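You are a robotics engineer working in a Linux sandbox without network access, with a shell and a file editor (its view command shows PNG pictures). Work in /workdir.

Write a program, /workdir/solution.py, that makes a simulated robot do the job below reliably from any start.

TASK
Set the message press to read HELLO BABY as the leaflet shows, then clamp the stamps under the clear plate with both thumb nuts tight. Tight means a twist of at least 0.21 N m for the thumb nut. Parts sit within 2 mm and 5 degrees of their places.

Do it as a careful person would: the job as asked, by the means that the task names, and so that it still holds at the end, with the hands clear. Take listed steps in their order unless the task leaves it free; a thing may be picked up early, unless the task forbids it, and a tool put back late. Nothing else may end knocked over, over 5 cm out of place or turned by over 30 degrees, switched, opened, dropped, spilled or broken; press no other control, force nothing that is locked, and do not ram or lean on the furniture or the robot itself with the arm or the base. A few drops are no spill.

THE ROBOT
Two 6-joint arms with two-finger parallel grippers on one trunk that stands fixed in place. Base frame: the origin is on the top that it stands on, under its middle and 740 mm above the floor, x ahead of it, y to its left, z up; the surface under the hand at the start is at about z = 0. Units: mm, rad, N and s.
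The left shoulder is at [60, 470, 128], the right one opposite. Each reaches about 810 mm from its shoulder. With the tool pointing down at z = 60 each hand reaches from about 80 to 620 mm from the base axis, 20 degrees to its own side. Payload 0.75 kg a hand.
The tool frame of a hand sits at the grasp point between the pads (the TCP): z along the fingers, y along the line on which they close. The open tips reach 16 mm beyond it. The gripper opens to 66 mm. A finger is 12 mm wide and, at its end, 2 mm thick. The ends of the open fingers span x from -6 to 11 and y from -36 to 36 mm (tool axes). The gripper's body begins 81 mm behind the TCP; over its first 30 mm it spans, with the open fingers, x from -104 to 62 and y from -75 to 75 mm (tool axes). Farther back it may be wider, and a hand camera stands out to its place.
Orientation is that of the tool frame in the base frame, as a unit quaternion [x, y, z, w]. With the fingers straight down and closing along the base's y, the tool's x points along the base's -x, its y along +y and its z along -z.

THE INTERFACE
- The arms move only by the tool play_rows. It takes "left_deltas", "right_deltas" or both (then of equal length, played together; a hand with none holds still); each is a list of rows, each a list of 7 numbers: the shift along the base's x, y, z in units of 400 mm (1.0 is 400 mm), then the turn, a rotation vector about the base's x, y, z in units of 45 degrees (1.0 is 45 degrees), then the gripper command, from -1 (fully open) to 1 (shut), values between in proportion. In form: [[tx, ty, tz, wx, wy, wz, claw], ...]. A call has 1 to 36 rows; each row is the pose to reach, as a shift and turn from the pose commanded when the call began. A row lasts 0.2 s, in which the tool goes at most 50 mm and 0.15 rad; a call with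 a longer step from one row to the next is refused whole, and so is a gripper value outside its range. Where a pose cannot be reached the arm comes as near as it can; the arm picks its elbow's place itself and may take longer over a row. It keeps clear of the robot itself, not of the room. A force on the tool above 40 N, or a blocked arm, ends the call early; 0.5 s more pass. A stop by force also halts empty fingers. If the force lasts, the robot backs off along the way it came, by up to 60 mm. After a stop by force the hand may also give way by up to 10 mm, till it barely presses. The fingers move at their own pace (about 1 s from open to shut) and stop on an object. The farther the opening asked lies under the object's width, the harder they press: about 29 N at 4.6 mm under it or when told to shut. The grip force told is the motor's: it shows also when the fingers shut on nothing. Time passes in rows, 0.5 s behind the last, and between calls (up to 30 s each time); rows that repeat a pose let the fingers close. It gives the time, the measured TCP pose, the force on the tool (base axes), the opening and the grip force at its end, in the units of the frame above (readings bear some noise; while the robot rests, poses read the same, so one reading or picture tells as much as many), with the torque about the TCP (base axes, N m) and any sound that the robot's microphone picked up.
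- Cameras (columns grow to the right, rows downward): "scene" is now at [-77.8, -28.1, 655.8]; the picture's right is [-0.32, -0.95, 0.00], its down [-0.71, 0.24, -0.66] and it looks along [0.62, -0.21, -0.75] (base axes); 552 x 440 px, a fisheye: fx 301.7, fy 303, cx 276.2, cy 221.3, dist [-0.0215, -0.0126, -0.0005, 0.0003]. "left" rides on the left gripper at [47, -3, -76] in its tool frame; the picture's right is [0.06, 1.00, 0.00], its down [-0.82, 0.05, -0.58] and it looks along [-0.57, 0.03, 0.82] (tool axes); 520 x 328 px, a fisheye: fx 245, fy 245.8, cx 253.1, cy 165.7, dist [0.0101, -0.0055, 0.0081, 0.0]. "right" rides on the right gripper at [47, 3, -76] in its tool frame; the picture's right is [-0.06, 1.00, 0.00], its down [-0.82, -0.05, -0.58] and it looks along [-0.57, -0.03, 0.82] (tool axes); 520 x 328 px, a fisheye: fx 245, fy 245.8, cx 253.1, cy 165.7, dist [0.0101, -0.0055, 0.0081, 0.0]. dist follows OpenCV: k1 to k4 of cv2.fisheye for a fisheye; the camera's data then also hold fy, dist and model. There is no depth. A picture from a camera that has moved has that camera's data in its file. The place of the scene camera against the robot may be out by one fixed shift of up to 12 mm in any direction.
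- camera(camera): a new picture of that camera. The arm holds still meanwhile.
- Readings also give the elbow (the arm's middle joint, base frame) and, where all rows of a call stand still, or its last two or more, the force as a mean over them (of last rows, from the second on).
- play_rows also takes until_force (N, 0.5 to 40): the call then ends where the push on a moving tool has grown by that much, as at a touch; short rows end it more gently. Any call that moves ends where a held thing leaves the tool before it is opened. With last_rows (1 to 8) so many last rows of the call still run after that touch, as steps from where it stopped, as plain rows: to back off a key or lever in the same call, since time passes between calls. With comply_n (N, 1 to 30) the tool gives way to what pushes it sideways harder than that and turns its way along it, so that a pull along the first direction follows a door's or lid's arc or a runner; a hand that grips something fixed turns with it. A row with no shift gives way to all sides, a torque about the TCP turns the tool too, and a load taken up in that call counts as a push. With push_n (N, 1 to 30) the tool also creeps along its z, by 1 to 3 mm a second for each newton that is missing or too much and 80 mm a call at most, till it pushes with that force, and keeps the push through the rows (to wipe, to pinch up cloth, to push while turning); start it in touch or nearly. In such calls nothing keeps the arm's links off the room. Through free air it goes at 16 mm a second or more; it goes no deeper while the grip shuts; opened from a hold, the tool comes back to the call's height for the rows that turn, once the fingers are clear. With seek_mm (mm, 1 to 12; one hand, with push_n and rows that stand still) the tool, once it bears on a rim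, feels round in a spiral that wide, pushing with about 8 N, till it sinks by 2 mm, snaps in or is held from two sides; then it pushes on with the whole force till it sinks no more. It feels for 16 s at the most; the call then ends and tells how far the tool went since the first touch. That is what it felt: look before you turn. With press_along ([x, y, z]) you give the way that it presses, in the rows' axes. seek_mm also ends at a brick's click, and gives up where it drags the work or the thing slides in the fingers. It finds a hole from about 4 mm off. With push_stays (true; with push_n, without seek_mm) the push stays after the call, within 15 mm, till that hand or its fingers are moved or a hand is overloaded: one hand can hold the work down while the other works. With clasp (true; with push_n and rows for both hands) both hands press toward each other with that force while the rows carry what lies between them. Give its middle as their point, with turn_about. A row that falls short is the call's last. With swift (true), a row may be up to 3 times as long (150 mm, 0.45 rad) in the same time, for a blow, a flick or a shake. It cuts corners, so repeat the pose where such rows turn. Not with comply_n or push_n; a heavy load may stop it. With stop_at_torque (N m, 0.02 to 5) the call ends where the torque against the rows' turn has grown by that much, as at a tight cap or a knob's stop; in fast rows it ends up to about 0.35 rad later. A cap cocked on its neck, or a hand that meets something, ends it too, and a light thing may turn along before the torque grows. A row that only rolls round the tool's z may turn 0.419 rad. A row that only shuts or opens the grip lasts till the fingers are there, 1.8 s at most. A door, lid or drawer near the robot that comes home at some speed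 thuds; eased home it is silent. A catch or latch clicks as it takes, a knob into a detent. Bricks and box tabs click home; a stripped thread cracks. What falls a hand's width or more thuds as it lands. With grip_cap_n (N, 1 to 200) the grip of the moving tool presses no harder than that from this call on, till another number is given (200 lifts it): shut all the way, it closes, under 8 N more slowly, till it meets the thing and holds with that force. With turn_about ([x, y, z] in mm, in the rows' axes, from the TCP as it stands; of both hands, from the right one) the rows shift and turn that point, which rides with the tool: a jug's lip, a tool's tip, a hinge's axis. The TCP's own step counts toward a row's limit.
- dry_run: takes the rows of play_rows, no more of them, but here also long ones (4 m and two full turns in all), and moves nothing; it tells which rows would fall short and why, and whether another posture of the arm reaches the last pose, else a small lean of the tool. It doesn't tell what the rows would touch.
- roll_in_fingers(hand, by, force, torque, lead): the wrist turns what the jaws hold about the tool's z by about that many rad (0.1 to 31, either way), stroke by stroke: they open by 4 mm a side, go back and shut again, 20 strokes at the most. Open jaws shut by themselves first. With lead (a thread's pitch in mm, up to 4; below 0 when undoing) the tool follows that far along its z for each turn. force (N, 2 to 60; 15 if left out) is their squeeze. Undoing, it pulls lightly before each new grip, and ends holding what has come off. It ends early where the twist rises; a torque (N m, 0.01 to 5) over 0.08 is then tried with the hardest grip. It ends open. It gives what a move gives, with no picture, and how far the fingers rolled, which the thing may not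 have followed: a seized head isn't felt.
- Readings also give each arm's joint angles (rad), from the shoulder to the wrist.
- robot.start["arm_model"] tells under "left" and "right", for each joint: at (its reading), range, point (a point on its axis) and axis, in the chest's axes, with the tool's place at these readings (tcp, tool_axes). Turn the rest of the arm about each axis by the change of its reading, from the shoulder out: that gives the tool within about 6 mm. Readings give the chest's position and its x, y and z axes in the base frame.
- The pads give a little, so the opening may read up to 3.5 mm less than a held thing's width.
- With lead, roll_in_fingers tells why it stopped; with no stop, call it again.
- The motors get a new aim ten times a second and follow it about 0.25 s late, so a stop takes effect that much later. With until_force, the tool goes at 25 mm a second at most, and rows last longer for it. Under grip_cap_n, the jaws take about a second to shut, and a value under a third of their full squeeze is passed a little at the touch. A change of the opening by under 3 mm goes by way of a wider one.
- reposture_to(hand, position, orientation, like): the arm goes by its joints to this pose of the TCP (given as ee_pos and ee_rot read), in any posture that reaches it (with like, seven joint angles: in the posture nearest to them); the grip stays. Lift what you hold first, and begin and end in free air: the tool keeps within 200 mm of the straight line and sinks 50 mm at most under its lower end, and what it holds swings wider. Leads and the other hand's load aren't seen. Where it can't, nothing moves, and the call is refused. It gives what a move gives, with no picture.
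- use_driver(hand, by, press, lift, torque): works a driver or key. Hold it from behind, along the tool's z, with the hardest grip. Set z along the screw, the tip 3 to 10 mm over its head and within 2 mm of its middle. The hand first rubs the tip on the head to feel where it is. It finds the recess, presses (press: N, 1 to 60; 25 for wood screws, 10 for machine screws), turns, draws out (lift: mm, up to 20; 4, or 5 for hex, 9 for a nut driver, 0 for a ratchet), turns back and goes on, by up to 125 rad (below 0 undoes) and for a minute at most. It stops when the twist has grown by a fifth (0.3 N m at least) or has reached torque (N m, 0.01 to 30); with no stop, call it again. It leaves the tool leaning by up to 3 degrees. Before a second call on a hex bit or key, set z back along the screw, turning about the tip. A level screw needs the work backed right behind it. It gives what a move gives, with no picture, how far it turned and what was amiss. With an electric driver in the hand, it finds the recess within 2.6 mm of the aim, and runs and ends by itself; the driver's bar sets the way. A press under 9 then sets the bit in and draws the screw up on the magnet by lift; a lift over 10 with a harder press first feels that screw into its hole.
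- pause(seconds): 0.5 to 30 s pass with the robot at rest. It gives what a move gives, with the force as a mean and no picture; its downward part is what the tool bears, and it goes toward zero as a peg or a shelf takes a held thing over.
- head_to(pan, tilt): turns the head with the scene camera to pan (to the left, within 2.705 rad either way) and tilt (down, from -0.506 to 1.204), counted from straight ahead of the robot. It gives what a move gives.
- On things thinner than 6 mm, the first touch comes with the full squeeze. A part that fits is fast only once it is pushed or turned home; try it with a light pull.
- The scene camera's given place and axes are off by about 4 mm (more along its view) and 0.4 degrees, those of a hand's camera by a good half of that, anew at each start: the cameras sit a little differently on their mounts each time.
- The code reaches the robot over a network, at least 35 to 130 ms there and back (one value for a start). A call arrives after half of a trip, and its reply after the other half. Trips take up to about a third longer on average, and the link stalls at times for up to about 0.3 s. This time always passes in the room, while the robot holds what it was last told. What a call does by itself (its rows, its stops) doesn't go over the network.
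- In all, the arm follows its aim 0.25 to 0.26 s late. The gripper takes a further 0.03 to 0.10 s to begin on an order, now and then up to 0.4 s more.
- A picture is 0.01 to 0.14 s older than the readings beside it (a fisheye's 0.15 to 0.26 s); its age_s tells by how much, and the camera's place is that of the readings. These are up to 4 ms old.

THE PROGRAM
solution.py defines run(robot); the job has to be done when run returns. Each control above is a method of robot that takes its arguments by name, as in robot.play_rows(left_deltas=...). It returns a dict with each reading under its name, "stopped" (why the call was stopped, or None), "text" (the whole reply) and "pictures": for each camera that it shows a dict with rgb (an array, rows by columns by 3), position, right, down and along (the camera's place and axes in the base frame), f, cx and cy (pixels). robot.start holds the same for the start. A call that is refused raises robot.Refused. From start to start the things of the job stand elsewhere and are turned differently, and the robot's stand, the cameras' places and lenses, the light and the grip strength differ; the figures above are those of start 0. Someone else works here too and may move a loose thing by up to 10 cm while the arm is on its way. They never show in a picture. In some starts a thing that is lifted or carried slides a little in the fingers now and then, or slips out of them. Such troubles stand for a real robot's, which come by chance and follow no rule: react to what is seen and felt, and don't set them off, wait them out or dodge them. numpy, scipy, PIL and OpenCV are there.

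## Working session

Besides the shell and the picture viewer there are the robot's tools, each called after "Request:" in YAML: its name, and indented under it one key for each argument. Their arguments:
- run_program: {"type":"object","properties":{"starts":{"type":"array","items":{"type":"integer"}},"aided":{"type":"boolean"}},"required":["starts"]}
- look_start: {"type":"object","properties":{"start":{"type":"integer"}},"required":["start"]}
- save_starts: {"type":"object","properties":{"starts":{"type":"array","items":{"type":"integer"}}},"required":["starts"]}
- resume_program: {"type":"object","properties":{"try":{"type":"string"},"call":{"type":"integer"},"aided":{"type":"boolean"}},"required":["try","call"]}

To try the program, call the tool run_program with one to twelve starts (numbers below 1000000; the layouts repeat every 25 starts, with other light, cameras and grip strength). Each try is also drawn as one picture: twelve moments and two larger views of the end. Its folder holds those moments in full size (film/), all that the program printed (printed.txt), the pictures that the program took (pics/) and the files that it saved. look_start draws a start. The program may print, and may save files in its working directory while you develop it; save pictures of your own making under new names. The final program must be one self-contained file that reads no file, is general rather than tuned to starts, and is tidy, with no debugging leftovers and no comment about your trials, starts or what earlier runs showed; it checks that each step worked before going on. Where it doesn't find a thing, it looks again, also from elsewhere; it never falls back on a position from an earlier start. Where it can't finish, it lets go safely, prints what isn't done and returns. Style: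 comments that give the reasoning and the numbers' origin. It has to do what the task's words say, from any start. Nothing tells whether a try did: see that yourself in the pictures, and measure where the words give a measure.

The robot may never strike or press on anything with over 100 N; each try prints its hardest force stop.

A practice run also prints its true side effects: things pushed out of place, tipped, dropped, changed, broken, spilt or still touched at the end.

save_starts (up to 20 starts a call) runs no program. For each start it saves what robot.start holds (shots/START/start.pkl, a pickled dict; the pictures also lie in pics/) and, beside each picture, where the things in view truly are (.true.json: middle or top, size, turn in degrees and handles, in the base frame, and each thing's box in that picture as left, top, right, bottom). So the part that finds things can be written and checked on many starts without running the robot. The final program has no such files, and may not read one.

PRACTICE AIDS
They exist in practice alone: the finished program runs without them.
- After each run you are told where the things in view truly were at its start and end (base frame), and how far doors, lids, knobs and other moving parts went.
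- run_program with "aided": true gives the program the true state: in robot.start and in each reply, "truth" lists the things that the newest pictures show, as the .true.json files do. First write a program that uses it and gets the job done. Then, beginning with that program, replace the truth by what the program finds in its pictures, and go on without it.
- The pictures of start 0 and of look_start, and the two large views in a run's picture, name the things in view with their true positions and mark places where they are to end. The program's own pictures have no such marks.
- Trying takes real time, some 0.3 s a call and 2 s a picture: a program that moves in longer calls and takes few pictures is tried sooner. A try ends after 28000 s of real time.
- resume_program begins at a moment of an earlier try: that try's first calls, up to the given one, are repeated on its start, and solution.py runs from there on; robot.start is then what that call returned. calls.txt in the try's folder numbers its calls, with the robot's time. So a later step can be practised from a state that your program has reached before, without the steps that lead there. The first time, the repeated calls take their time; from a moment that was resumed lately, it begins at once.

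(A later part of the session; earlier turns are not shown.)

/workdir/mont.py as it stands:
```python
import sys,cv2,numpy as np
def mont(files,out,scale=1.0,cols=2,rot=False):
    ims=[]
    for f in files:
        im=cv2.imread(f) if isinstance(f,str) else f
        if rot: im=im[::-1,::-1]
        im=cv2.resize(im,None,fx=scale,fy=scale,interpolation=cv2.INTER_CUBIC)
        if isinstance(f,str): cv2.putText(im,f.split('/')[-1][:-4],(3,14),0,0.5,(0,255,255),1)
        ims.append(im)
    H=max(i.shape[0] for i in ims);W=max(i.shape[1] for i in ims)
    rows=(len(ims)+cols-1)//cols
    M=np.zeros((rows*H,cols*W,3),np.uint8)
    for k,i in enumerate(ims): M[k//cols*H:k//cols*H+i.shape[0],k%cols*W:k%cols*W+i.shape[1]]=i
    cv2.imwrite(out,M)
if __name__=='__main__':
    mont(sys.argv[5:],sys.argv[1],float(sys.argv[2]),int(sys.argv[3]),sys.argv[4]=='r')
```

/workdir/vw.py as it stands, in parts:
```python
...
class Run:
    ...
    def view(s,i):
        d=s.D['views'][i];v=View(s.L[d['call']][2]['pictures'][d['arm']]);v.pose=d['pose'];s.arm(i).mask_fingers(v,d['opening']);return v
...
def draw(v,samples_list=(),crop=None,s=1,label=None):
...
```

Request:
run_program:
  starts: [25,26,27,28,29,30,31,32]
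  aided: true

```text
start 25: the program ran to its end; ended at 337 s after 197 calls; force stops 0; side effects: none; picture: runs/039_start25/film.png
truly, at the start (base frame, mm): letter b stamp middle [380.0, 38.0, 11.0], turned -23.0 degrees; letter o stamp middle [370.0, -45.0, 12.0], turned -19.0 degrees; letter y stamp middle [420.0, -79.0, 11.0], turned 75.0 degrees; letter l stamp middle [80.0, 79.0, 11.0], turned -13.0 degrees; letter a stamp middle [478.0, 152.0, 11.0], turned 36.0 degrees; letter e stamp middle [463.0, -173.0, 11.0], turned 138.0 degrees; letter l stamp middle [386.0, -210.0, 11.0], turned 56.0 degrees; letter h stamp middle [203.0, -487.0, 11.0], turned -114.0 degrees; letter b stamp middle [179.0, -151.0, 11.0], turned 93.0 degrees; clamp plate middle [250.0, 292.0, 18.0], turned -10.0 degrees; thumb nut middle [427.0, -324.0, 8.0], turned -52.0 degrees; thumb nut middle [470.0, -422.0, 8.0], turned 123.0 degrees; press frame middle [295.0, -130.0, 28.0], turned -90.0 degrees; letter f stamp middle [258.0, 57.0, 15.0], turned -90.0 degrees; letter r stamp middle [312.0, -317.0, 15.0], turned -90.0 degrees; leaflet middle [640.0, -170.0, 133.0], turned -85.0 degrees
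truly, at the end (base frame, mm): letter b stamp middle [380.0, 38.0, 11.0], turned -23.0 degrees; letter o stamp middle [370.0, -45.0, 12.0], turned -19.0 degrees; letter y stamp middle [420.0, -79.0, 11.0], turned 75.0 degrees; letter l stamp middle [80.0, 79.0, 11.0], turned -13.0 degrees; letter a stamp middle [478.0, 152.0, 11.0], turned 36.0 degrees; letter e stamp middle [463.0, -173.0, 11.0], turned 138.0 degrees; letter l stamp middle [386.0, -210.0, 11.0], turned 56.0 degrees; letter h stamp middle [203.0, -487.0, 11.0], turned -114.0 degrees; letter b stamp middle [179.0, -151.0, 11.0], turned 93.0 degrees; clamp plate middle [296.0, -130.0, 51.0], turned 90.0 degrees; thumb nut middle [296.0, -45.0, 52.0], turned -127.0 degrees; thumb nut middle [296.0, -213.0, 52.0], turned -142.0 degrees; letter v stamp middle [258.0, -365.0, 15.0], turned -90.0 degrees; letter r stamp middle [312.0, -317.0, 15.0], turned -90.0 degrees; press frame middle [296.0, -129.0, 28.0], turned -90.0 degrees
(dropped nut moving [299. -30. 101.] )
the arm was stopped: the held thing left
nut set (0, 84)
(dropped nut tilted [ 380. -282.  126.] )
the arm was stopped: the held thing left
nut set (0, -84)
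DONE

start 26: the program ran to its end; ended at 352 s after 215 calls; force stops 0; side effects: none; picture: runs/039_start26/film.png
truly, at the start (base frame, mm): letter b stamp middle [147.0, 184.0, 11.0], turned 147.0 degrees; letter o stamp middle [464.0, -83.0, 11.0], turned 81.0 degrees; letter y stamp middle [479.0, 82.0, 11.0], turned -96.0 degrees; letter l stamp middle [109.0, 87.0, 11.0], turned -92.0 degrees; letter a stamp middle [457.0, -30.0, 11.0], turned 83.0 degrees; letter e stamp middle [181.0, -379.0, 11.0], turned 116.0 degrees; letter l stamp middle [141.0, -245.0, 11.0], turned 64.0 degrees; letter h stamp middle [456.0, -125.0, 11.0], turned -103.0 degrees; letter b stamp middle [404.0, -381.0, 11.0], turned 76.0 degrees; clamp plate middle [470.0, 205.0, 18.0], turned 6.0 degrees; thumb nut middle [387.0, -316.0, 8.0], turned 130.0 degrees; thumb nut middle [408.0, -213.0, 8.0], turned 55.0 degrees; press frame middle [295.0, -130.0, 28.0], turned -90.0 degrees; letter f stamp middle [258.0, 57.0, 15.0], turned -90.0 degrees; letter r stamp middle [312.0, -317.0, 15.0], turned -90.0 degrees; letter v stamp middle [258.0, -365.0, 15.0], turned -90.0 degrees
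truly, at the end (base frame, mm): letter b stamp middle [147.0, 184.0, 11.0], turned 147.0 degrees; letter o stamp middle [464.0, -83.0, 11.0], turned 81.0 degrees; letter y stamp middle [479.0, 82.0, 11.0], turned -96.0 degrees; letter l stamp middle [109.0, 87.0, 11.0], turned -92.0 degrees; letter a stamp middle [457.0, -30.0, 11.0], turned 83.0 degrees; letter e stamp middle [181.0, -379.0, 11.0], turned 116.0 degrees; letter l stamp middle [141.0, -245.0, 11.0], turned 64.0 degrees; letter h stamp middle [456.0, -125.0, 11.0], turned -103.0 degrees; letter b stamp middle [404.0, -381.0, 11.0], turned 76.0 degrees; clamp plate middle [296.0, -130.0, 51.0], turned -90.0 degrees; thumb nut middle [296.0, -45.0, 52.0], turned -82.0 degrees; thumb nut middle [296.0, -213.0, 52.0], turned -97.0 degrees; letter v stamp middle [258.0, -365.0, 15.0], turned -90.0 degrees; letter r stamp middle [312.0, -317.0, 15.0], turned -90.0 degrees; press frame middle [296.0, -129.0, 28.0], turned -90.0 degrees
(dropped nut moving [298. -35. 103.] )
the arm was stopped: the held thing left
nut set (0, 84)
(dropped nut tilted [ 342. -185.  120.] )
the arm was stopped: the held thing left
nut set (0, -84)
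DONE

start 27: the program ran to its end; ended at 557 s after 283 calls; force stops 0; side effects: none; picture: runs/039_start27/film.png
truly, at the start (base frame, mm): letter b stamp middle [253.0, 43.0, 11.0], turned 154.0 degrees; letter o stamp middle [270.0, 110.0, 11.0], turned 128.0 degrees; letter y stamp middle [327.0, 42.0, 11.0], turned -104.0 degrees; letter l stamp middle [254.0, 319.0, 11.0], turned 106.0 degrees; letter a stamp middle [20.0, 180.0, 11.0], turned 8.0 degrees; letter e stamp middle [368.0, -304.0, 11.0], turned -128.0 degrees; letter l stamp middle [259.0, -58.0, 11.0], turned 119.0 degrees; letter h stamp middle [-77.0, -162.0, 11.0], turned -31.0 degrees; letter b stamp middle [294.0, -115.0, 11.0], turned 172.0 degrees; clamp plate middle [330.0, 245.0, 18.0], turned 90.0 degrees; thumb nut middle [-15.0, -135.0, 8.0], turned 33.0 degrees; thumb nut middle [323.0, -40.0, 8.0], turned 26.0 degrees; letter r stamp middle [162.0, -217.0, 15.0], turned -90.0 degrees; letter f stamp middle [108.0, 157.0, 15.0], turned -90.0 degrees; letter v stamp middle [108.0, -265.0, 15.0], turned -90.0 degrees; leaflet middle [512.0, -85.0, 133.0], turned -89.0 degrees
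truly, at the end (base frame, mm): letter b stamp middle [253.0, 43.0, 11.0], turned 154.0 degrees; letter o stamp middle [270.0, 110.0, 11.0], turned 128.0 degrees; letter y stamp middle [327.0, 42.0, 11.0], turned -104.0 degrees; letter l stamp middle [254.0, 319.0, 11.0], turned 106.0 degrees; letter a stamp middle [20.0, 180.0, 11.0], turned 8.0 degrees; letter e stamp middle [368.0, -304.0, 11.0], turned -128.0 degrees; letter l stamp middle [254.0, -55.0, 11.0], turned 115.0 degrees; letter h stamp middle [-77.0, -162.0, 11.0], turned -31.0 degrees; letter b stamp middle [294.0, -115.0, 11.0], turned 172.0 degrees; clamp plate middle [145.0, -29.0, 51.0], turned 90.0 degrees; thumb nut middle [145.0, 54.0, 52.0], turned -17.0 degrees; thumb nut middle [145.0, -114.0, 52.0], turned 23.0 degrees; letter v stamp middle [108.0, -265.0, 15.0], turned -90.0 degrees; letter r stamp middle [162.0, -217.0, 15.0], turned -90.0 degrees; letter f stamp middle [108.0, 157.0, 15.0], turned -90.0 degrees
(dropped nut tilted [188.  23. 101.] )
the arm was stopped: the held thing left
nut set (0, 84)
(dropped nut tilted [ 268. -105.  121.] )
the arm was stopped: the held thing left
the nut is not seen in its place
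the nut is no longer where it was
nut set (0, -84)
DONE

start 28: the program ran to its end; ended at 413 s after 221 calls; force stops 0; side effects: none; picture: runs/039_start28/film.png
truly, at the start (base frame, mm): letter b stamp middle [334.0, 188.0, 11.0], turned 134.0 degrees; letter o stamp middle [86.0, 134.0, 11.0], turned 86.0 degrees; letter y stamp middle [244.0, 166.0, 11.0], turned -4.0 degrees; letter l stamp middle [365.0, 52.0, 11.0], turned -81.0 degrees; letter a stamp middle [61.0, 302.0, 11.0], turned -178.0 degrees; letter e stamp middle [420.0, 71.0, 11.0], turned 131.0 degrees; letter l stamp middle [224.0, -371.0, 11.0], turned -122.0 degrees; letter h stamp middle [423.0, -121.0, 11.0], turned -29.0 degrees; letter b stamp middle [420.0, -216.0, 11.0], turned 134.0 degrees; clamp plate middle [451.0, 362.0, 18.0], turned 121.0 degrees; thumb nut middle [80.0, -174.0, 8.0], turned 144.0 degrees; thumb nut middle [311.0, -299.0, 8.0], turned 5.0 degrees; press frame middle [245.0, 20.0, 28.0], turned -90.0 degrees; letter r stamp middle [262.0, -167.0, 15.0], turned -90.0 degrees; letter v stamp middle [208.0, -215.0, 15.0], turned -90.0 degrees; letter f stamp middle [208.0, 207.0, 15.0], turned -90.0 degrees
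truly, at the end (base frame, mm): letter b stamp middle [334.0, 188.0, 11.0], turned 134.0 degrees; letter o stamp middle [86.0, 134.0, 11.0], turned 86.0 degrees; letter y stamp middle [244.0, 166.0, 11.0], turned -4.0 degrees; letter l stamp middle [365.0, 52.0, 11.0], turned -81.0 degrees; letter a stamp middle [61.0, 302.0, 11.0], turned -178.0 degrees; letter e stamp middle [420.0, 71.0, 11.0], turned 131.0 degrees; letter l stamp middle [224.0, -371.0, 11.0], turned -122.0 degrees; letter h stamp middle [423.0, -121.0, 11.0], turned -29.0 degrees; letter b stamp middle [420.0, -216.0, 11.0], turned 134.0 degrees; clamp plate middle [246.0, 20.0, 51.0], turned 90.0 degrees; thumb nut middle [245.0, -64.0, 52.0], turned -79.0 degrees; thumb nut middle [246.0, 104.0, 52.0], turned -162.0 degrees; letter v stamp middle [208.0, -215.0, 15.0], turned -90.0 degrees; letter f stamp middle [208.0, 207.0, 15.0], turned -90.0 degrees; letter r stamp middle [262.0, -167.0, 15.0], turned -90.0 degrees
the plate is no longer where it was
(dropped nut moving [119. -78. 102.] )
the arm was stopped: the held thing left
nut set (0, 84)
(dropped nut moving [245. -65. 103.] )
the arm was stopped: the held thing left
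nut set (0, -84)
DONE

start 29: the program ran to its end; ended at 483 s after 230 calls; force stops 0; side effects: none; picture: runs/039_start29/film.png
truly, at the start (base frame, mm): letter b stamp middle [423.0, -48.0, 11.0], turned -116.0 degrees; letter o stamp middle [416.0, -172.0, 11.0], turned 34.0 degrees; letter y stamp middle [75.0, 70.0, 11.0], turned -4.0 degrees; letter l stamp middle [252.0, 216.0, 11.0], turned -156.0 degrees; letter a stamp middle [483.0, 33.0, 11.0], turned -13.0 degrees; letter e stamp middle [283.0, 10.0, 11.0], turned -139.0 degrees; letter l stamp middle [487.0, -229.0, 11.0], turned -123.0 degrees; letter h stamp middle [128.0, -204.0, 11.0], turned 60.0 degrees; letter b stamp middle [234.0, -487.0, 11.0], turned -151.0 degrees; clamp plate middle [405.0, 119.0, 18.0], turned -85.0 degrees; thumb nut middle [497.0, -86.0, 8.0], turned -93.0 degrees; thumb nut middle [194.0, -288.0, 8.0], turned -105.0 degrees; press frame middle [295.0, -130.0, 28.0], turned -90.0 degrees; letter f stamp middle [258.0, 57.0, 15.0], turned -90.0 degrees; letter r stamp middle [312.0, -317.0, 15.0], turned -90.0 degrees; letter v stamp middle [258.0, -365.0, 15.0], turned -90.0 degrees
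truly, at the end (base frame, mm): letter b stamp middle [423.0, -48.0, 11.0], turned -116.0 degrees; letter o stamp middle [416.0, -172.0, 11.0], turned 34.0 degrees; letter y stamp middle [75.0, 70.0, 11.0], turned -4.0 degrees; letter l stamp middle [252.0, 216.0, 11.0], turned -156.0 degrees; letter a stamp middle [483.0, 33.0, 11.0], turned -13.0 degrees; letter e stamp middle [283.0, 10.0, 11.0], turned -139.0 degrees; letter l stamp middle [487.0, -229.0, 11.0], turned -123.0 degrees; letter h stamp middle [128.0, -204.0, 11.0], turned 60.0 degrees; letter b stamp middle [234.0, -487.0, 11.0], turned -151.0 degrees; clamp plate middle [296.0, -130.0, 51.0], turned -90.0 degrees; thumb nut middle [296.0, -45.0, 52.0], turned 9.0 degrees; thumb nut middle [296.0, -213.0, 52.0], turned -49.0 degrees; letter v stamp middle [258.0, -365.0, 15.0], turned -90.0 degrees; letter r stamp middle [312.0, -317.0, 15.0], turned -90.0 degrees; press frame middle [296.0, -129.0, 28.0], turned -90.0 degrees
(dropped nut moving [286. -48. 102.] )
the arm was stopped: the held thing left
nut set (0, 84)
(dropped nut tilted [ 262. -236.  104.] )
the arm was stopped: the held thing left
the nut is no longer where it was
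the nut is no longer where it was
nut set (0, -84)
DONE

start 30: the program ran to its end; ended at 359 s after 196 calls; force stops 0; side effects: none; picture: runs/039_start30/film.png
truly, at the start (base frame, mm): letter b stamp middle [1.0, 284.0, 11.0], turned -5.0 degrees; letter o stamp middle [119.0, 344.0, 11.0], turned 42.0 degrees; letter y stamp middle [249.0, 399.0, 11.0], turned 118.0 degrees; letter l stamp middle [294.0, 345.0, 11.0], turned 98.0 degrees; letter a stamp middle [316.0, -51.0, 11.0], turned 61.0 degrees; letter e stamp middle [307.0, -234.0, 11.0], turned 175.0 degrees; letter l stamp middle [201.0, -122.0, 11.0], turned 120.0 degrees; letter h stamp middle [405.0, -90.0, 11.0], turned -39.0 degrees; letter b stamp middle [3.0, -177.0, 11.0], turned -25.0 degrees; clamp plate middle [316.0, 184.0, 18.0], turned -90.0 degrees; thumb nut middle [79.0, -16.0, 8.0], turned -171.0 degrees; thumb nut middle [287.0, -175.0, 8.0], turned -142.0 degrees; letter v stamp middle [158.0, -215.0, 15.0], turned -90.0 degrees; letter r stamp middle [212.0, -167.0, 15.0], turned -90.0 degrees; letter f stamp middle [158.0, 207.0, 15.0], turned -90.0 degrees
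truly, at the end (base frame, mm): letter b stamp middle [1.0, 284.0, 11.0], turned -5.0 degrees; letter o stamp middle [119.0, 344.0, 11.0], turned 42.0 degrees; letter y stamp middle [249.0, 399.0, 11.0], turned 118.0 degrees; letter l stamp middle [294.0, 345.0, 11.0], turned 98.0 degrees; letter a stamp middle [316.0, -51.0, 11.0], turned 61.0 degrees; letter e stamp middle [307.0, -234.0, 11.0], turned 175.0 degrees; letter l stamp middle [201.0, -122.0, 11.0], turned 120.0 degrees; letter h stamp middle [405.0, -90.0, 11.0], turned -39.0 degrees; letter b stamp middle [3.0, -177.0, 11.0], turned -25.0 degrees; clamp plate middle [195.0, 21.0, 51.0], turned -90.0 degrees; thumb nut middle [195.0, 105.0, 52.0], turned 9.0 degrees; thumb nut middle [195.0, -63.0, 52.0], turned 113.0 degrees; letter v stamp middle [158.0, -215.0, 15.0], turned -90.0 degrees; letter f stamp middle [158.0, 207.0, 15.0], turned -90.0 degrees; letter r stamp middle [212.0, -167.0, 15.0], turned -90.0 degrees
the plate is no longer where it was
(dropped nut moving [340.  23. 103.] )
the arm was stopped: the held thing left
nut set (0, 84)
(dropped nut moving [197. -60. 104.] )
the arm was stopped: the held thing left
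nut set (0, -84)
DONE

start 31: the program ran to its end; ended at 600 s after 382 calls; force stops 0; side effects: none; picture: runs/039_start31/film.png
truly, at the start (base frame, mm): letter b stamp middle [176.0, 272.0, 11.0], turned 82.0 degrees; letter o stamp middle [402.0, -35.0, 11.0], turned 129.0 degrees; letter y stamp middle [265.0, 250.0, 11.0], turned -133.0 degrees; letter l stamp middle [92.0, 59.0, 11.0], turned -87.0 degrees; letter a stamp middle [454.0, -74.0, 11.0], turned 61.0 degrees; letter e stamp middle [469.0, -371.0, 11.0], turned 165.0 degrees; letter l stamp middle [410.0, -343.0, 11.0], turned 171.0 degrees; letter h stamp middle [485.0, -426.0, 11.0], turned 72.0 degrees; letter b stamp middle [407.0, -274.0, 11.0], turned -77.0 degrees; clamp plate middle [556.0, 132.0, 18.0], turned 172.0 degrees; thumb nut middle [484.0, -181.0, 8.0], turned -106.0 degrees; thumb nut middle [403.0, -105.0, 8.0], turned -175.0 degrees; letter f stamp middle [258.0, 57.0, 15.0], turned -90.0 degrees; press frame middle [295.0, -130.0, 28.0], turned -90.0 degrees; letter r stamp middle [312.0, -317.0, 15.0], turned -90.0 degrees; letter v stamp middle [258.0, -365.0, 15.0], turned -90.0 degrees
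truly, at the end (base frame, mm): letter b stamp middle [176.0, 272.0, 11.0], turned 82.0 degrees; letter o stamp middle [402.0, -35.0, 11.0], turned 129.0 degrees; letter y stamp middle [265.0, 250.0, 11.0], turned -133.0 degrees; letter l stamp middle [92.0, 59.0, 11.0], turned -87.0 degrees; letter a stamp middle [454.0, -74.0, 11.0], turned 61.0 degrees; letter e stamp middle [469.0, -371.0, 11.0], turned 165.0 degrees; letter l stamp middle [410.0, -343.0, 11.0], turned 171.0 degrees; letter h stamp middle [485.0, -426.0, 11.0], turned 72.0 degrees; letter b stamp middle [407.0, -274.0, 11.0], turned -77.0 degrees; clamp plate middle [295.0, -130.0, 51.0], turned 90.0 degrees; thumb nut middle [355.0, -76.0, 16.0], turned 118.0 degrees; thumb nut middle [295.0, -45.0, 52.0], turned -35.0 degrees; letter v stamp middle [258.0, -365.0, 15.0], turned -90.0 degrees; letter r stamp middle [312.0, -317.0, 15.0], turned -90.0 degrees; press frame middle [295.0, -129.0, 28.0], turned -90.0 degrees
the plate is no longer where it was
(dropped nut tilted [361. -86. 110.] )
the arm was stopped: the held thing left
nut set (0, 84)
the fingers find no room at the nut
the fingers find no room at the nut
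the fingers find no room at the nut
the fingers find no room at the nut
the fingers find no room at the nut
the fingers find no room at the nut
the fingers find no room at the nut
the fingers find no room at the nut
the fingers find no room at the nut
the fingers find no room at the nut
the fingers find no room at the nut
the fingers find no room at the nut
the fingers find no room at the nut
the fingers find no room at the nut
the fingers find no room at the nut
the fingers find no room at the nut
the fingers find no room at the nut
the fingers find no room at the nut
the nut is no longer where it was
the fingers find no room at the nut
the fingers find no room at the nut
the fingers find no room at the nut
the fingers find no room at the nut
the fingers find no room at the nut
the fingers find no room at the nut
not done: the nut is not in its place

start 32: the program ran to its end; ended at 1144 s after 417 calls; force stops 0; side effects: none; picture: runs/039_start32/film.png
truly, at the start (base frame, mm): letter b stamp middle [386.0, 44.0, 11.0], turned -100.0 degrees; letter o stamp middle [175.0, 37.0, 11.0], turned 100.0 degrees; letter y stamp middle [80.0, 86.0, 11.0], turned -115.0 degrees; letter l stamp middle [287.0, 237.0, 11.0], turned 80.0 degrees; letter a stamp middle [438.0, -89.0, 11.0], turned 67.0 degrees; letter e stamp middle [408.0, -223.0, 11.0], turned 75.0 degrees; letter l stamp middle [415.0, -367.0, 11.0], turned 131.0 degrees; letter h stamp middle [495.0, -348.0, 11.0], turned 120.0 degrees; letter b stamp middle [224.0, -485.0, 11.0], turned -123.0 degrees; clamp plate middle [438.0, 194.0, 18.0], turned -87.0 degrees; thumb nut middle [418.0, -19.0, 8.0], turned -123.0 degrees; thumb nut middle [171.0, -319.0, 8.0],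 turned -95.0 degrees; press frame middle [295.0, -130.0, 28.0], turned -90.0 degrees; letter f stamp middle [258.0, 57.0, 15.0], turned -90.0 degrees; letter r stamp middle [312.0, -317.0, 15.0], turned -90.0 degrees; letter v stamp middle [258.0, -365.0, 15.0], turned -90.0 degrees
truly, at the end (base frame, mm): letter b stamp middle [386.0, 44.0, 11.0], turned -100.0 degrees; letter o stamp middle [175.0, 37.0, 11.0], turned 100.0 degrees; letter y stamp middle [80.0, 86.0, 11.0], turned -115.0 degrees; letter l stamp middle [287.0, 237.0, 11.0], turned 80.0 degrees; letter a stamp middle [438.0, -89.0, 11.0], turned 67.0 degrees; letter e stamp middle [408.0, -223.0, 11.0], turned 75.0 degrees; letter l stamp middle [415.0, -367.0, 11.0], turned 131.0 degrees; letter h stamp middle [495.0, -348.0, 11.0], turned 120.0 degrees; letter b stamp middle [224.0, -485.0, 11.0], turned -123.0 degrees; clamp plate middle [294.0, -129.0, 51.0], turned 90.0 degrees; thumb nut middle [295.0, -45.0, 52.0], turned -34.0 degrees; thumb nut middle [168.0, -209.0, 13.0], turned 28.0 degrees; letter v stamp middle [258.0, -365.0, 15.0], turned -90.0 degrees; letter r stamp middle [312.0, -317.0, 15.0], turned -90.0 degrees; press frame middle [295.0, -129.0, 28.0], turned -90.0 degrees
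(dropped nut tilted [ 227. -179.  127.] )
the arm was stopped: the held thing left
nut set (0, 84)
(dropped nut tilted [ 241. -222.  124.] )
the arm was stopped: the held thing left
the nut is no longer where it was
the nut is no longer where it was
the nut is no longer where it was
the nut is no longer where it was
the nut is no longer where it was
the nut is no longer where it was
the nut is no longer where it was
the nut is no longer where it was
the nut is no longer where it was
the nut is no longer where it was
the nut is no longer where it was
the nut is no longer where it was
the nut is no longer where it was
the nut is no longer where it was
the nut is no longer where it was
the nut is no longer where it was
the nut is no longer where it was
the nut is no longer where it was
the nut is no longer where it was
the nut is no longer where it was
the nut is no longer where it was
the nut is no longer where it was
not done: the nut is not in its place
```

```bash
cd /workdir; for s in 32; do echo == $s; awk '/DROPPED/{f++} f>=2' runs/039_start$s/notes.txt | grep -v "stock\|upright\|tipped\|measure stamp" | cut -c1-170 | head -60; done;  echo == 31; awk '/DROPPED/{f++} f>=1' runs/039_start31/notes.txt | grep -v "stock\|upright\|tipped\|measure stamp" | cut -c1-170 | head -70
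```

```text
== 32
[c157 v47 t272] DROPPED nut [ 240.84 -221.87  123.83] None
[c158 v47 t274] TROUBLE the arm was stopped: the held thing left
[c161 v47 t278] checkpoint 161
[c166 v49 t285]   nut 0.94 179.16 6
[c166 v49 t285] measure nut [10.51  2.06 18.17 -3.07 -0.61 -0.  ]
[c166 v49 t285] MOVE nut [ 322.51 -265.94   15.2 ] right 54.3 41.4 False [ 180. -200.]
[c169 v50 t306]   nut 0.88 179.28 6
[c169 v50 t306] measure nut [-0.5  -0.31 -1.55 -3.77  2.61 -8.21]
[c171 v50 t310]   lower 1.43 -0.57 3.7
[c172 v50 t311]   lower 0.3 -0.26 2.9
[c173 v50 t312] gripped nut 25.0 -0.6
[c175 v51 t314]   load 0.61 0.61 [ 0.12 -0.22  1.02 -2.21 -1.83  1.61] 25.0 [0.61, 0.62, 0.48]
[c178 v52 t318]   load 0.7 0.7 [  0.08  -0.2    0.32 -10.14  -2.23   3.14] 25.0 [0.7, 0.7, 0.71]
[c179 v52 t320]   down 1 1.71
[c182 v52 t324] checkpoint 182
[c182 v52 t324] MOVE nut [ 179.97 -198.5    15.72] right 33.64 41.4 False [ 165.   -208.66]
[c185 v53 t331]   nut 1.03 179.26 6
[c185 v53 t331] measure nut [ 0.35 -0.7  -1.31 -8.48 16.43  0.14]
[c187 v53 t334]   lower 1.94 -0.06 4.1
[c188 v53 t335]   lower -0.53 -0.6 2.3
[c189 v53 t337] gripped nut 25.4 -1.04
[c191 v54 t338]   load 0.58 0.58 [ -0.6   -0.43   0.19   1.46 -14.16  -1.98] 25.4 [0.58, 0.58, 0.6]
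[c194 v55 t345]   load 0.51 0.51 [ -0.25  -0.19   0.37 -11.29  -2.01   1.69] 25.4 [0.51, 0.54, 0.59]
[c195 v55 t347]   down 1 -0.1
[c196 v55 t348]   down 4 2.53
[c199 v55 t352] checkpoint 199
[c199 v55 t352] MOVE nut [ 165.67 -208.85   12.07] right 18.28 41.4 False [ 160. -200.]
[c202 v56 t376] measure nut None
[c202 v56 t376] TROUBLE the nut is no longer where it was
[c204 v56 t379] checkpoint 204
[c209 v58 t386]   nut 0.69 90.16 78
[c209 v58 t386] measure nut [    3.99    -8.29    14.26 -1432.59  -653.68   112.27]
[c209 v58 t386] MOVE nut [ 167.99 -206.29   13.53] right 18.42 41.4 False [ 160. -200.]
[c212 v59 t410] measure nut None
[c212 v59 t410] TROUBLE the nut is no longer where it was
[c214 v59 t413] checkpoint 214
[c219 v61 t420]   nut 0.7 90.59 78
[c219 v61 t420] measure nut [    3.55    -8.36    15.22 -1439.44  -656.53   105.34]
[c219 v61 t420] MOVE nut [ 167.55 -206.36   13.62] right 18.58 41.4 False [ 160. -200.]
[c222 v62 t448] measure nut None
[c222 v62 t448] TROUBLE the nut is no longer where it was
[c224 v62 t451] checkpoint 224
[c229 v64 t459]   nut 0.74 90.67 78
[c229 v64 t459] measure nut [    4.51    -8.18    15.38 -1445.66  -645.99   102.99]
[c229 v64 t459] MOVE nut [ 168.51 -206.18   13.67] right 18.61 41.4 False [ 160. -200.]
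[c232 v65 t484] measure nut None
[c232 v65 t484] TROUBLE the nut is no longer where it was
[c234 v65 t486] checkpoint 234
[c239 v67 t493]   nut 0.7 90.19 78
[c239 v67 t493] measure nut [    3.94    -8.08    14.88 -1431.25  -657.59   107.96]
[c241 v68 t498] MOVE nut [ 167.94 -206.08   13.51] right 18.43 41.4 False [ 160. -200.]
[c244 v69 t521] measure nut None
[c244 v69 t521] TROUBLE the nut is no longer where it was
[c246 v69 t524] checkpoint 246
[c251 v71 t531]   nut 0.74 90.77 78
[c251 v71 t531] measure nut [    4.42    -8.46    15.99 -1446.41  -648.46   104.18]
[c251 v71 t531] MOVE nut [ 168.42 -206.46   13.7 ] right 18.64 41.4 False [ 160. -200.]
[c254 v72 t562] measure nut None
[c254 v72 t562] TROUBLE the nut is no longer where it was
[c256 v72 t565] checkpoint 256
== 31
[c117 v38 t196] DROPPED nut [361.46 -86.15 109.94] None
[c118 v38 t197] TROUBLE the arm was stopped: the held thing left
[c121 v38 t201] checkpoint 121
[c126 v40 t208]   nut 0.91 179.38 6
[c126 v40 t208] measure nut [ 1.71  7.89 24.62 -0.78  3.03 -0.  ]
[c130 v42 t214] measure nut None
[c130 v42 t214] MOVE nut [ 409.28 -105.66    0.11] right 0.58 41.4 True [302.27 -45.75]
[c133 v43 t223]   nut 0.92 0.43 6
[c133 v43 t223] measure nut [ 4.75  0.48 -0.34 16.98 11.09 47.6 ]
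[c135 v44 t225]   nut 0.89 0.37 6
[c135 v44 t225] measure nut [ 0.12  0.56  0.09 -1.13 -0.23 -9.87]
[c137 v44 t228]   lower 1.44 -0.56 2.6
[c138 v44 t229]   lower 0.43 -0.15 1.1
[c139 v44 t231] gripped nut 25.4 -1.16
[c141 v45 t232]   load 0.93 0.93 [ 0.13 -0.48 -0.23 -9.88 -0.44  2.06] 25.4 [0.93, 0.93, 0.93]
[c144 v46 t237]   load 0.88 0.88 [ 0.1  -0.17  0.28 -4.13 -5.53 -3.12] 25.4 [0.88, 0.88, 0.89]
[c144 v46 t237]   press 0.83 117 [-0.16  0.57  0.25  4.55 -6.11  1.48]
[c144 v46 t237] attempt 0 27.36
[c146 v47 t239]   load 0.84 0.84 [ 0.03  0.    0.   -8.51 -0.75  1.97] 25.4 [0.84, 0.84]
[c146 v47 t239]   press 0.76 114 [ 0.19  0.28 -0.38  6.61 -2.79  1.87]
[c146 v47 t239] insert [  0.21  -0.35   0.14 -10.59  -4.04   4.4 ] -0.54
[c148 v48 t240]   load 0.87 0.87 [-0.   -0.07  0.05 -5.78 -1.28 -1.88] 25.4 [0.87, 0.88]
[c148 v48 t240]   press 0.77 114 [ 0.13  0.26 -0.33  6.16 -1.11  2.03]
[c148 v48 t240] insert [  0.21  -0.42   0.17 -14.86  -6.21   2.34] 0.16
[c148 v48 t240]   bear 6.8 0.16
[c148 v48 t240]   bear 6.8 0.16
[c148 v48 t240]   bear 6.8 0.16
[c148 v48 t240]   bear 6.8 0.16
[c149 v48 t243]   rolled 8.0 -1.02
[c152 v49 t246]   press 0.78 276 [-0.48  1.    0.9   0.85  8.93 -1.32]
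[c152 v49 t246]   nut 0.86 0.18 6
[c152 v49 t246] seated? nut [  0.27   0.29   0.    -2.35 -11.82   0.  ]
[c152 v49 t246] checkpoint 152
[c152 v49 t246] TROUBLE the fingers find no room at the nut
[c154 v49 t250] checkpoint 154
[c159 v51 t256]   nut 0.88 176.55 78
[c159 v51 t256] measure nut [-2.3  -6.44 25.31  2.64 -1.59  0.  ]
[c161 v52 t260] TROUBLE the fingers find no room at the nut
[c163 v52 t264] checkpoint 163
[c168 v54 t269]   nut 0.69 0.28 78
[c168 v54 t269] measure nut [  -1.89   -7.45    5.43   -2.94    3.97 -292.66]
[c170 v55 t273] TROUBLE the fingers find no room at the nut
[c172 v55 t277] checkpoint 172
[c177 v57 t283]   nut 0.85 176.44 78
[c177 v57 t283] measure nut [-1.49 -7.14 24.99  2.63 -1.6   0.  ]
[c179 v58 t287] TROUBLE the fingers find no room at the nut
[c181 v58 t290] checkpoint 181
[c186 v60 t296]   nut 0.69 0.33 78
[c186 v60 t296] measure nut [  -2.05   -7.8     6.27   -5.4     2.1  -302.64]
[c190 v62 t302] TROUBLE the fingers find no room at the nut
[c192 v62 t306] checkpoint 192
[c197 v64 t311]   nut 0.69 0.3 78
[c197 v64 t311] measure nut [  -1.98   -7.8     5.91   -4.84    2.12 -292.39]
[c201 v66 t317] measure nut None
[c204 v67 t326] measure nut None
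[c206 v68 t333] measure nut None
[c206 v68 t333] TROUBLE the fingers find no room at the nut
[c208 v68 t336] checkpoint 208
[c213 v70 t342]   nut 0.86 178.34 78
[c213 v70 t342] measure nut [ 1.39 -8.01 24.36  3.02  0.76  0.01]
[c215 v71 t346] TROUBLE the fingers find no room at the nut
[c217 v71 t349] checkpoint 217
[c222 v73 t355]   nut 0.85 179.06 78
[c222 v73 t355] measure nut [ 3.12 -5.43 25.65  1.6   2.68 -0.  ]
[c224 v74 t358] TROUBLE the fingers find no room at the nut
[c226 v74 t362] checkpoint 226
[c231 v76 t368]   nut 0.85 179.14 78
[c231 v76 t368] measure nut [ 3.24 -5.53 26.07  3.09 -0.44 -0.  ]
[c233 v77 t371] TROUBLE the fingers find no room at the nut
[c235 v77 t375] checkpoint 235
```

```bash
cd /workdir; cat > an73.py <<'E'
from vw import *
ims=[]
for d,vs in (('039_start32',(49,51,55,56,58,59)),('039_start31',(51,54,57))):
    R=Run(d)
    for i in vs: ims.append(draw(R.view(i),s=0.9,label=f'{d} {i}'))
mont(ims,'v/a.png',1,3)
E
python an73.py
```

```text
(no output)
```

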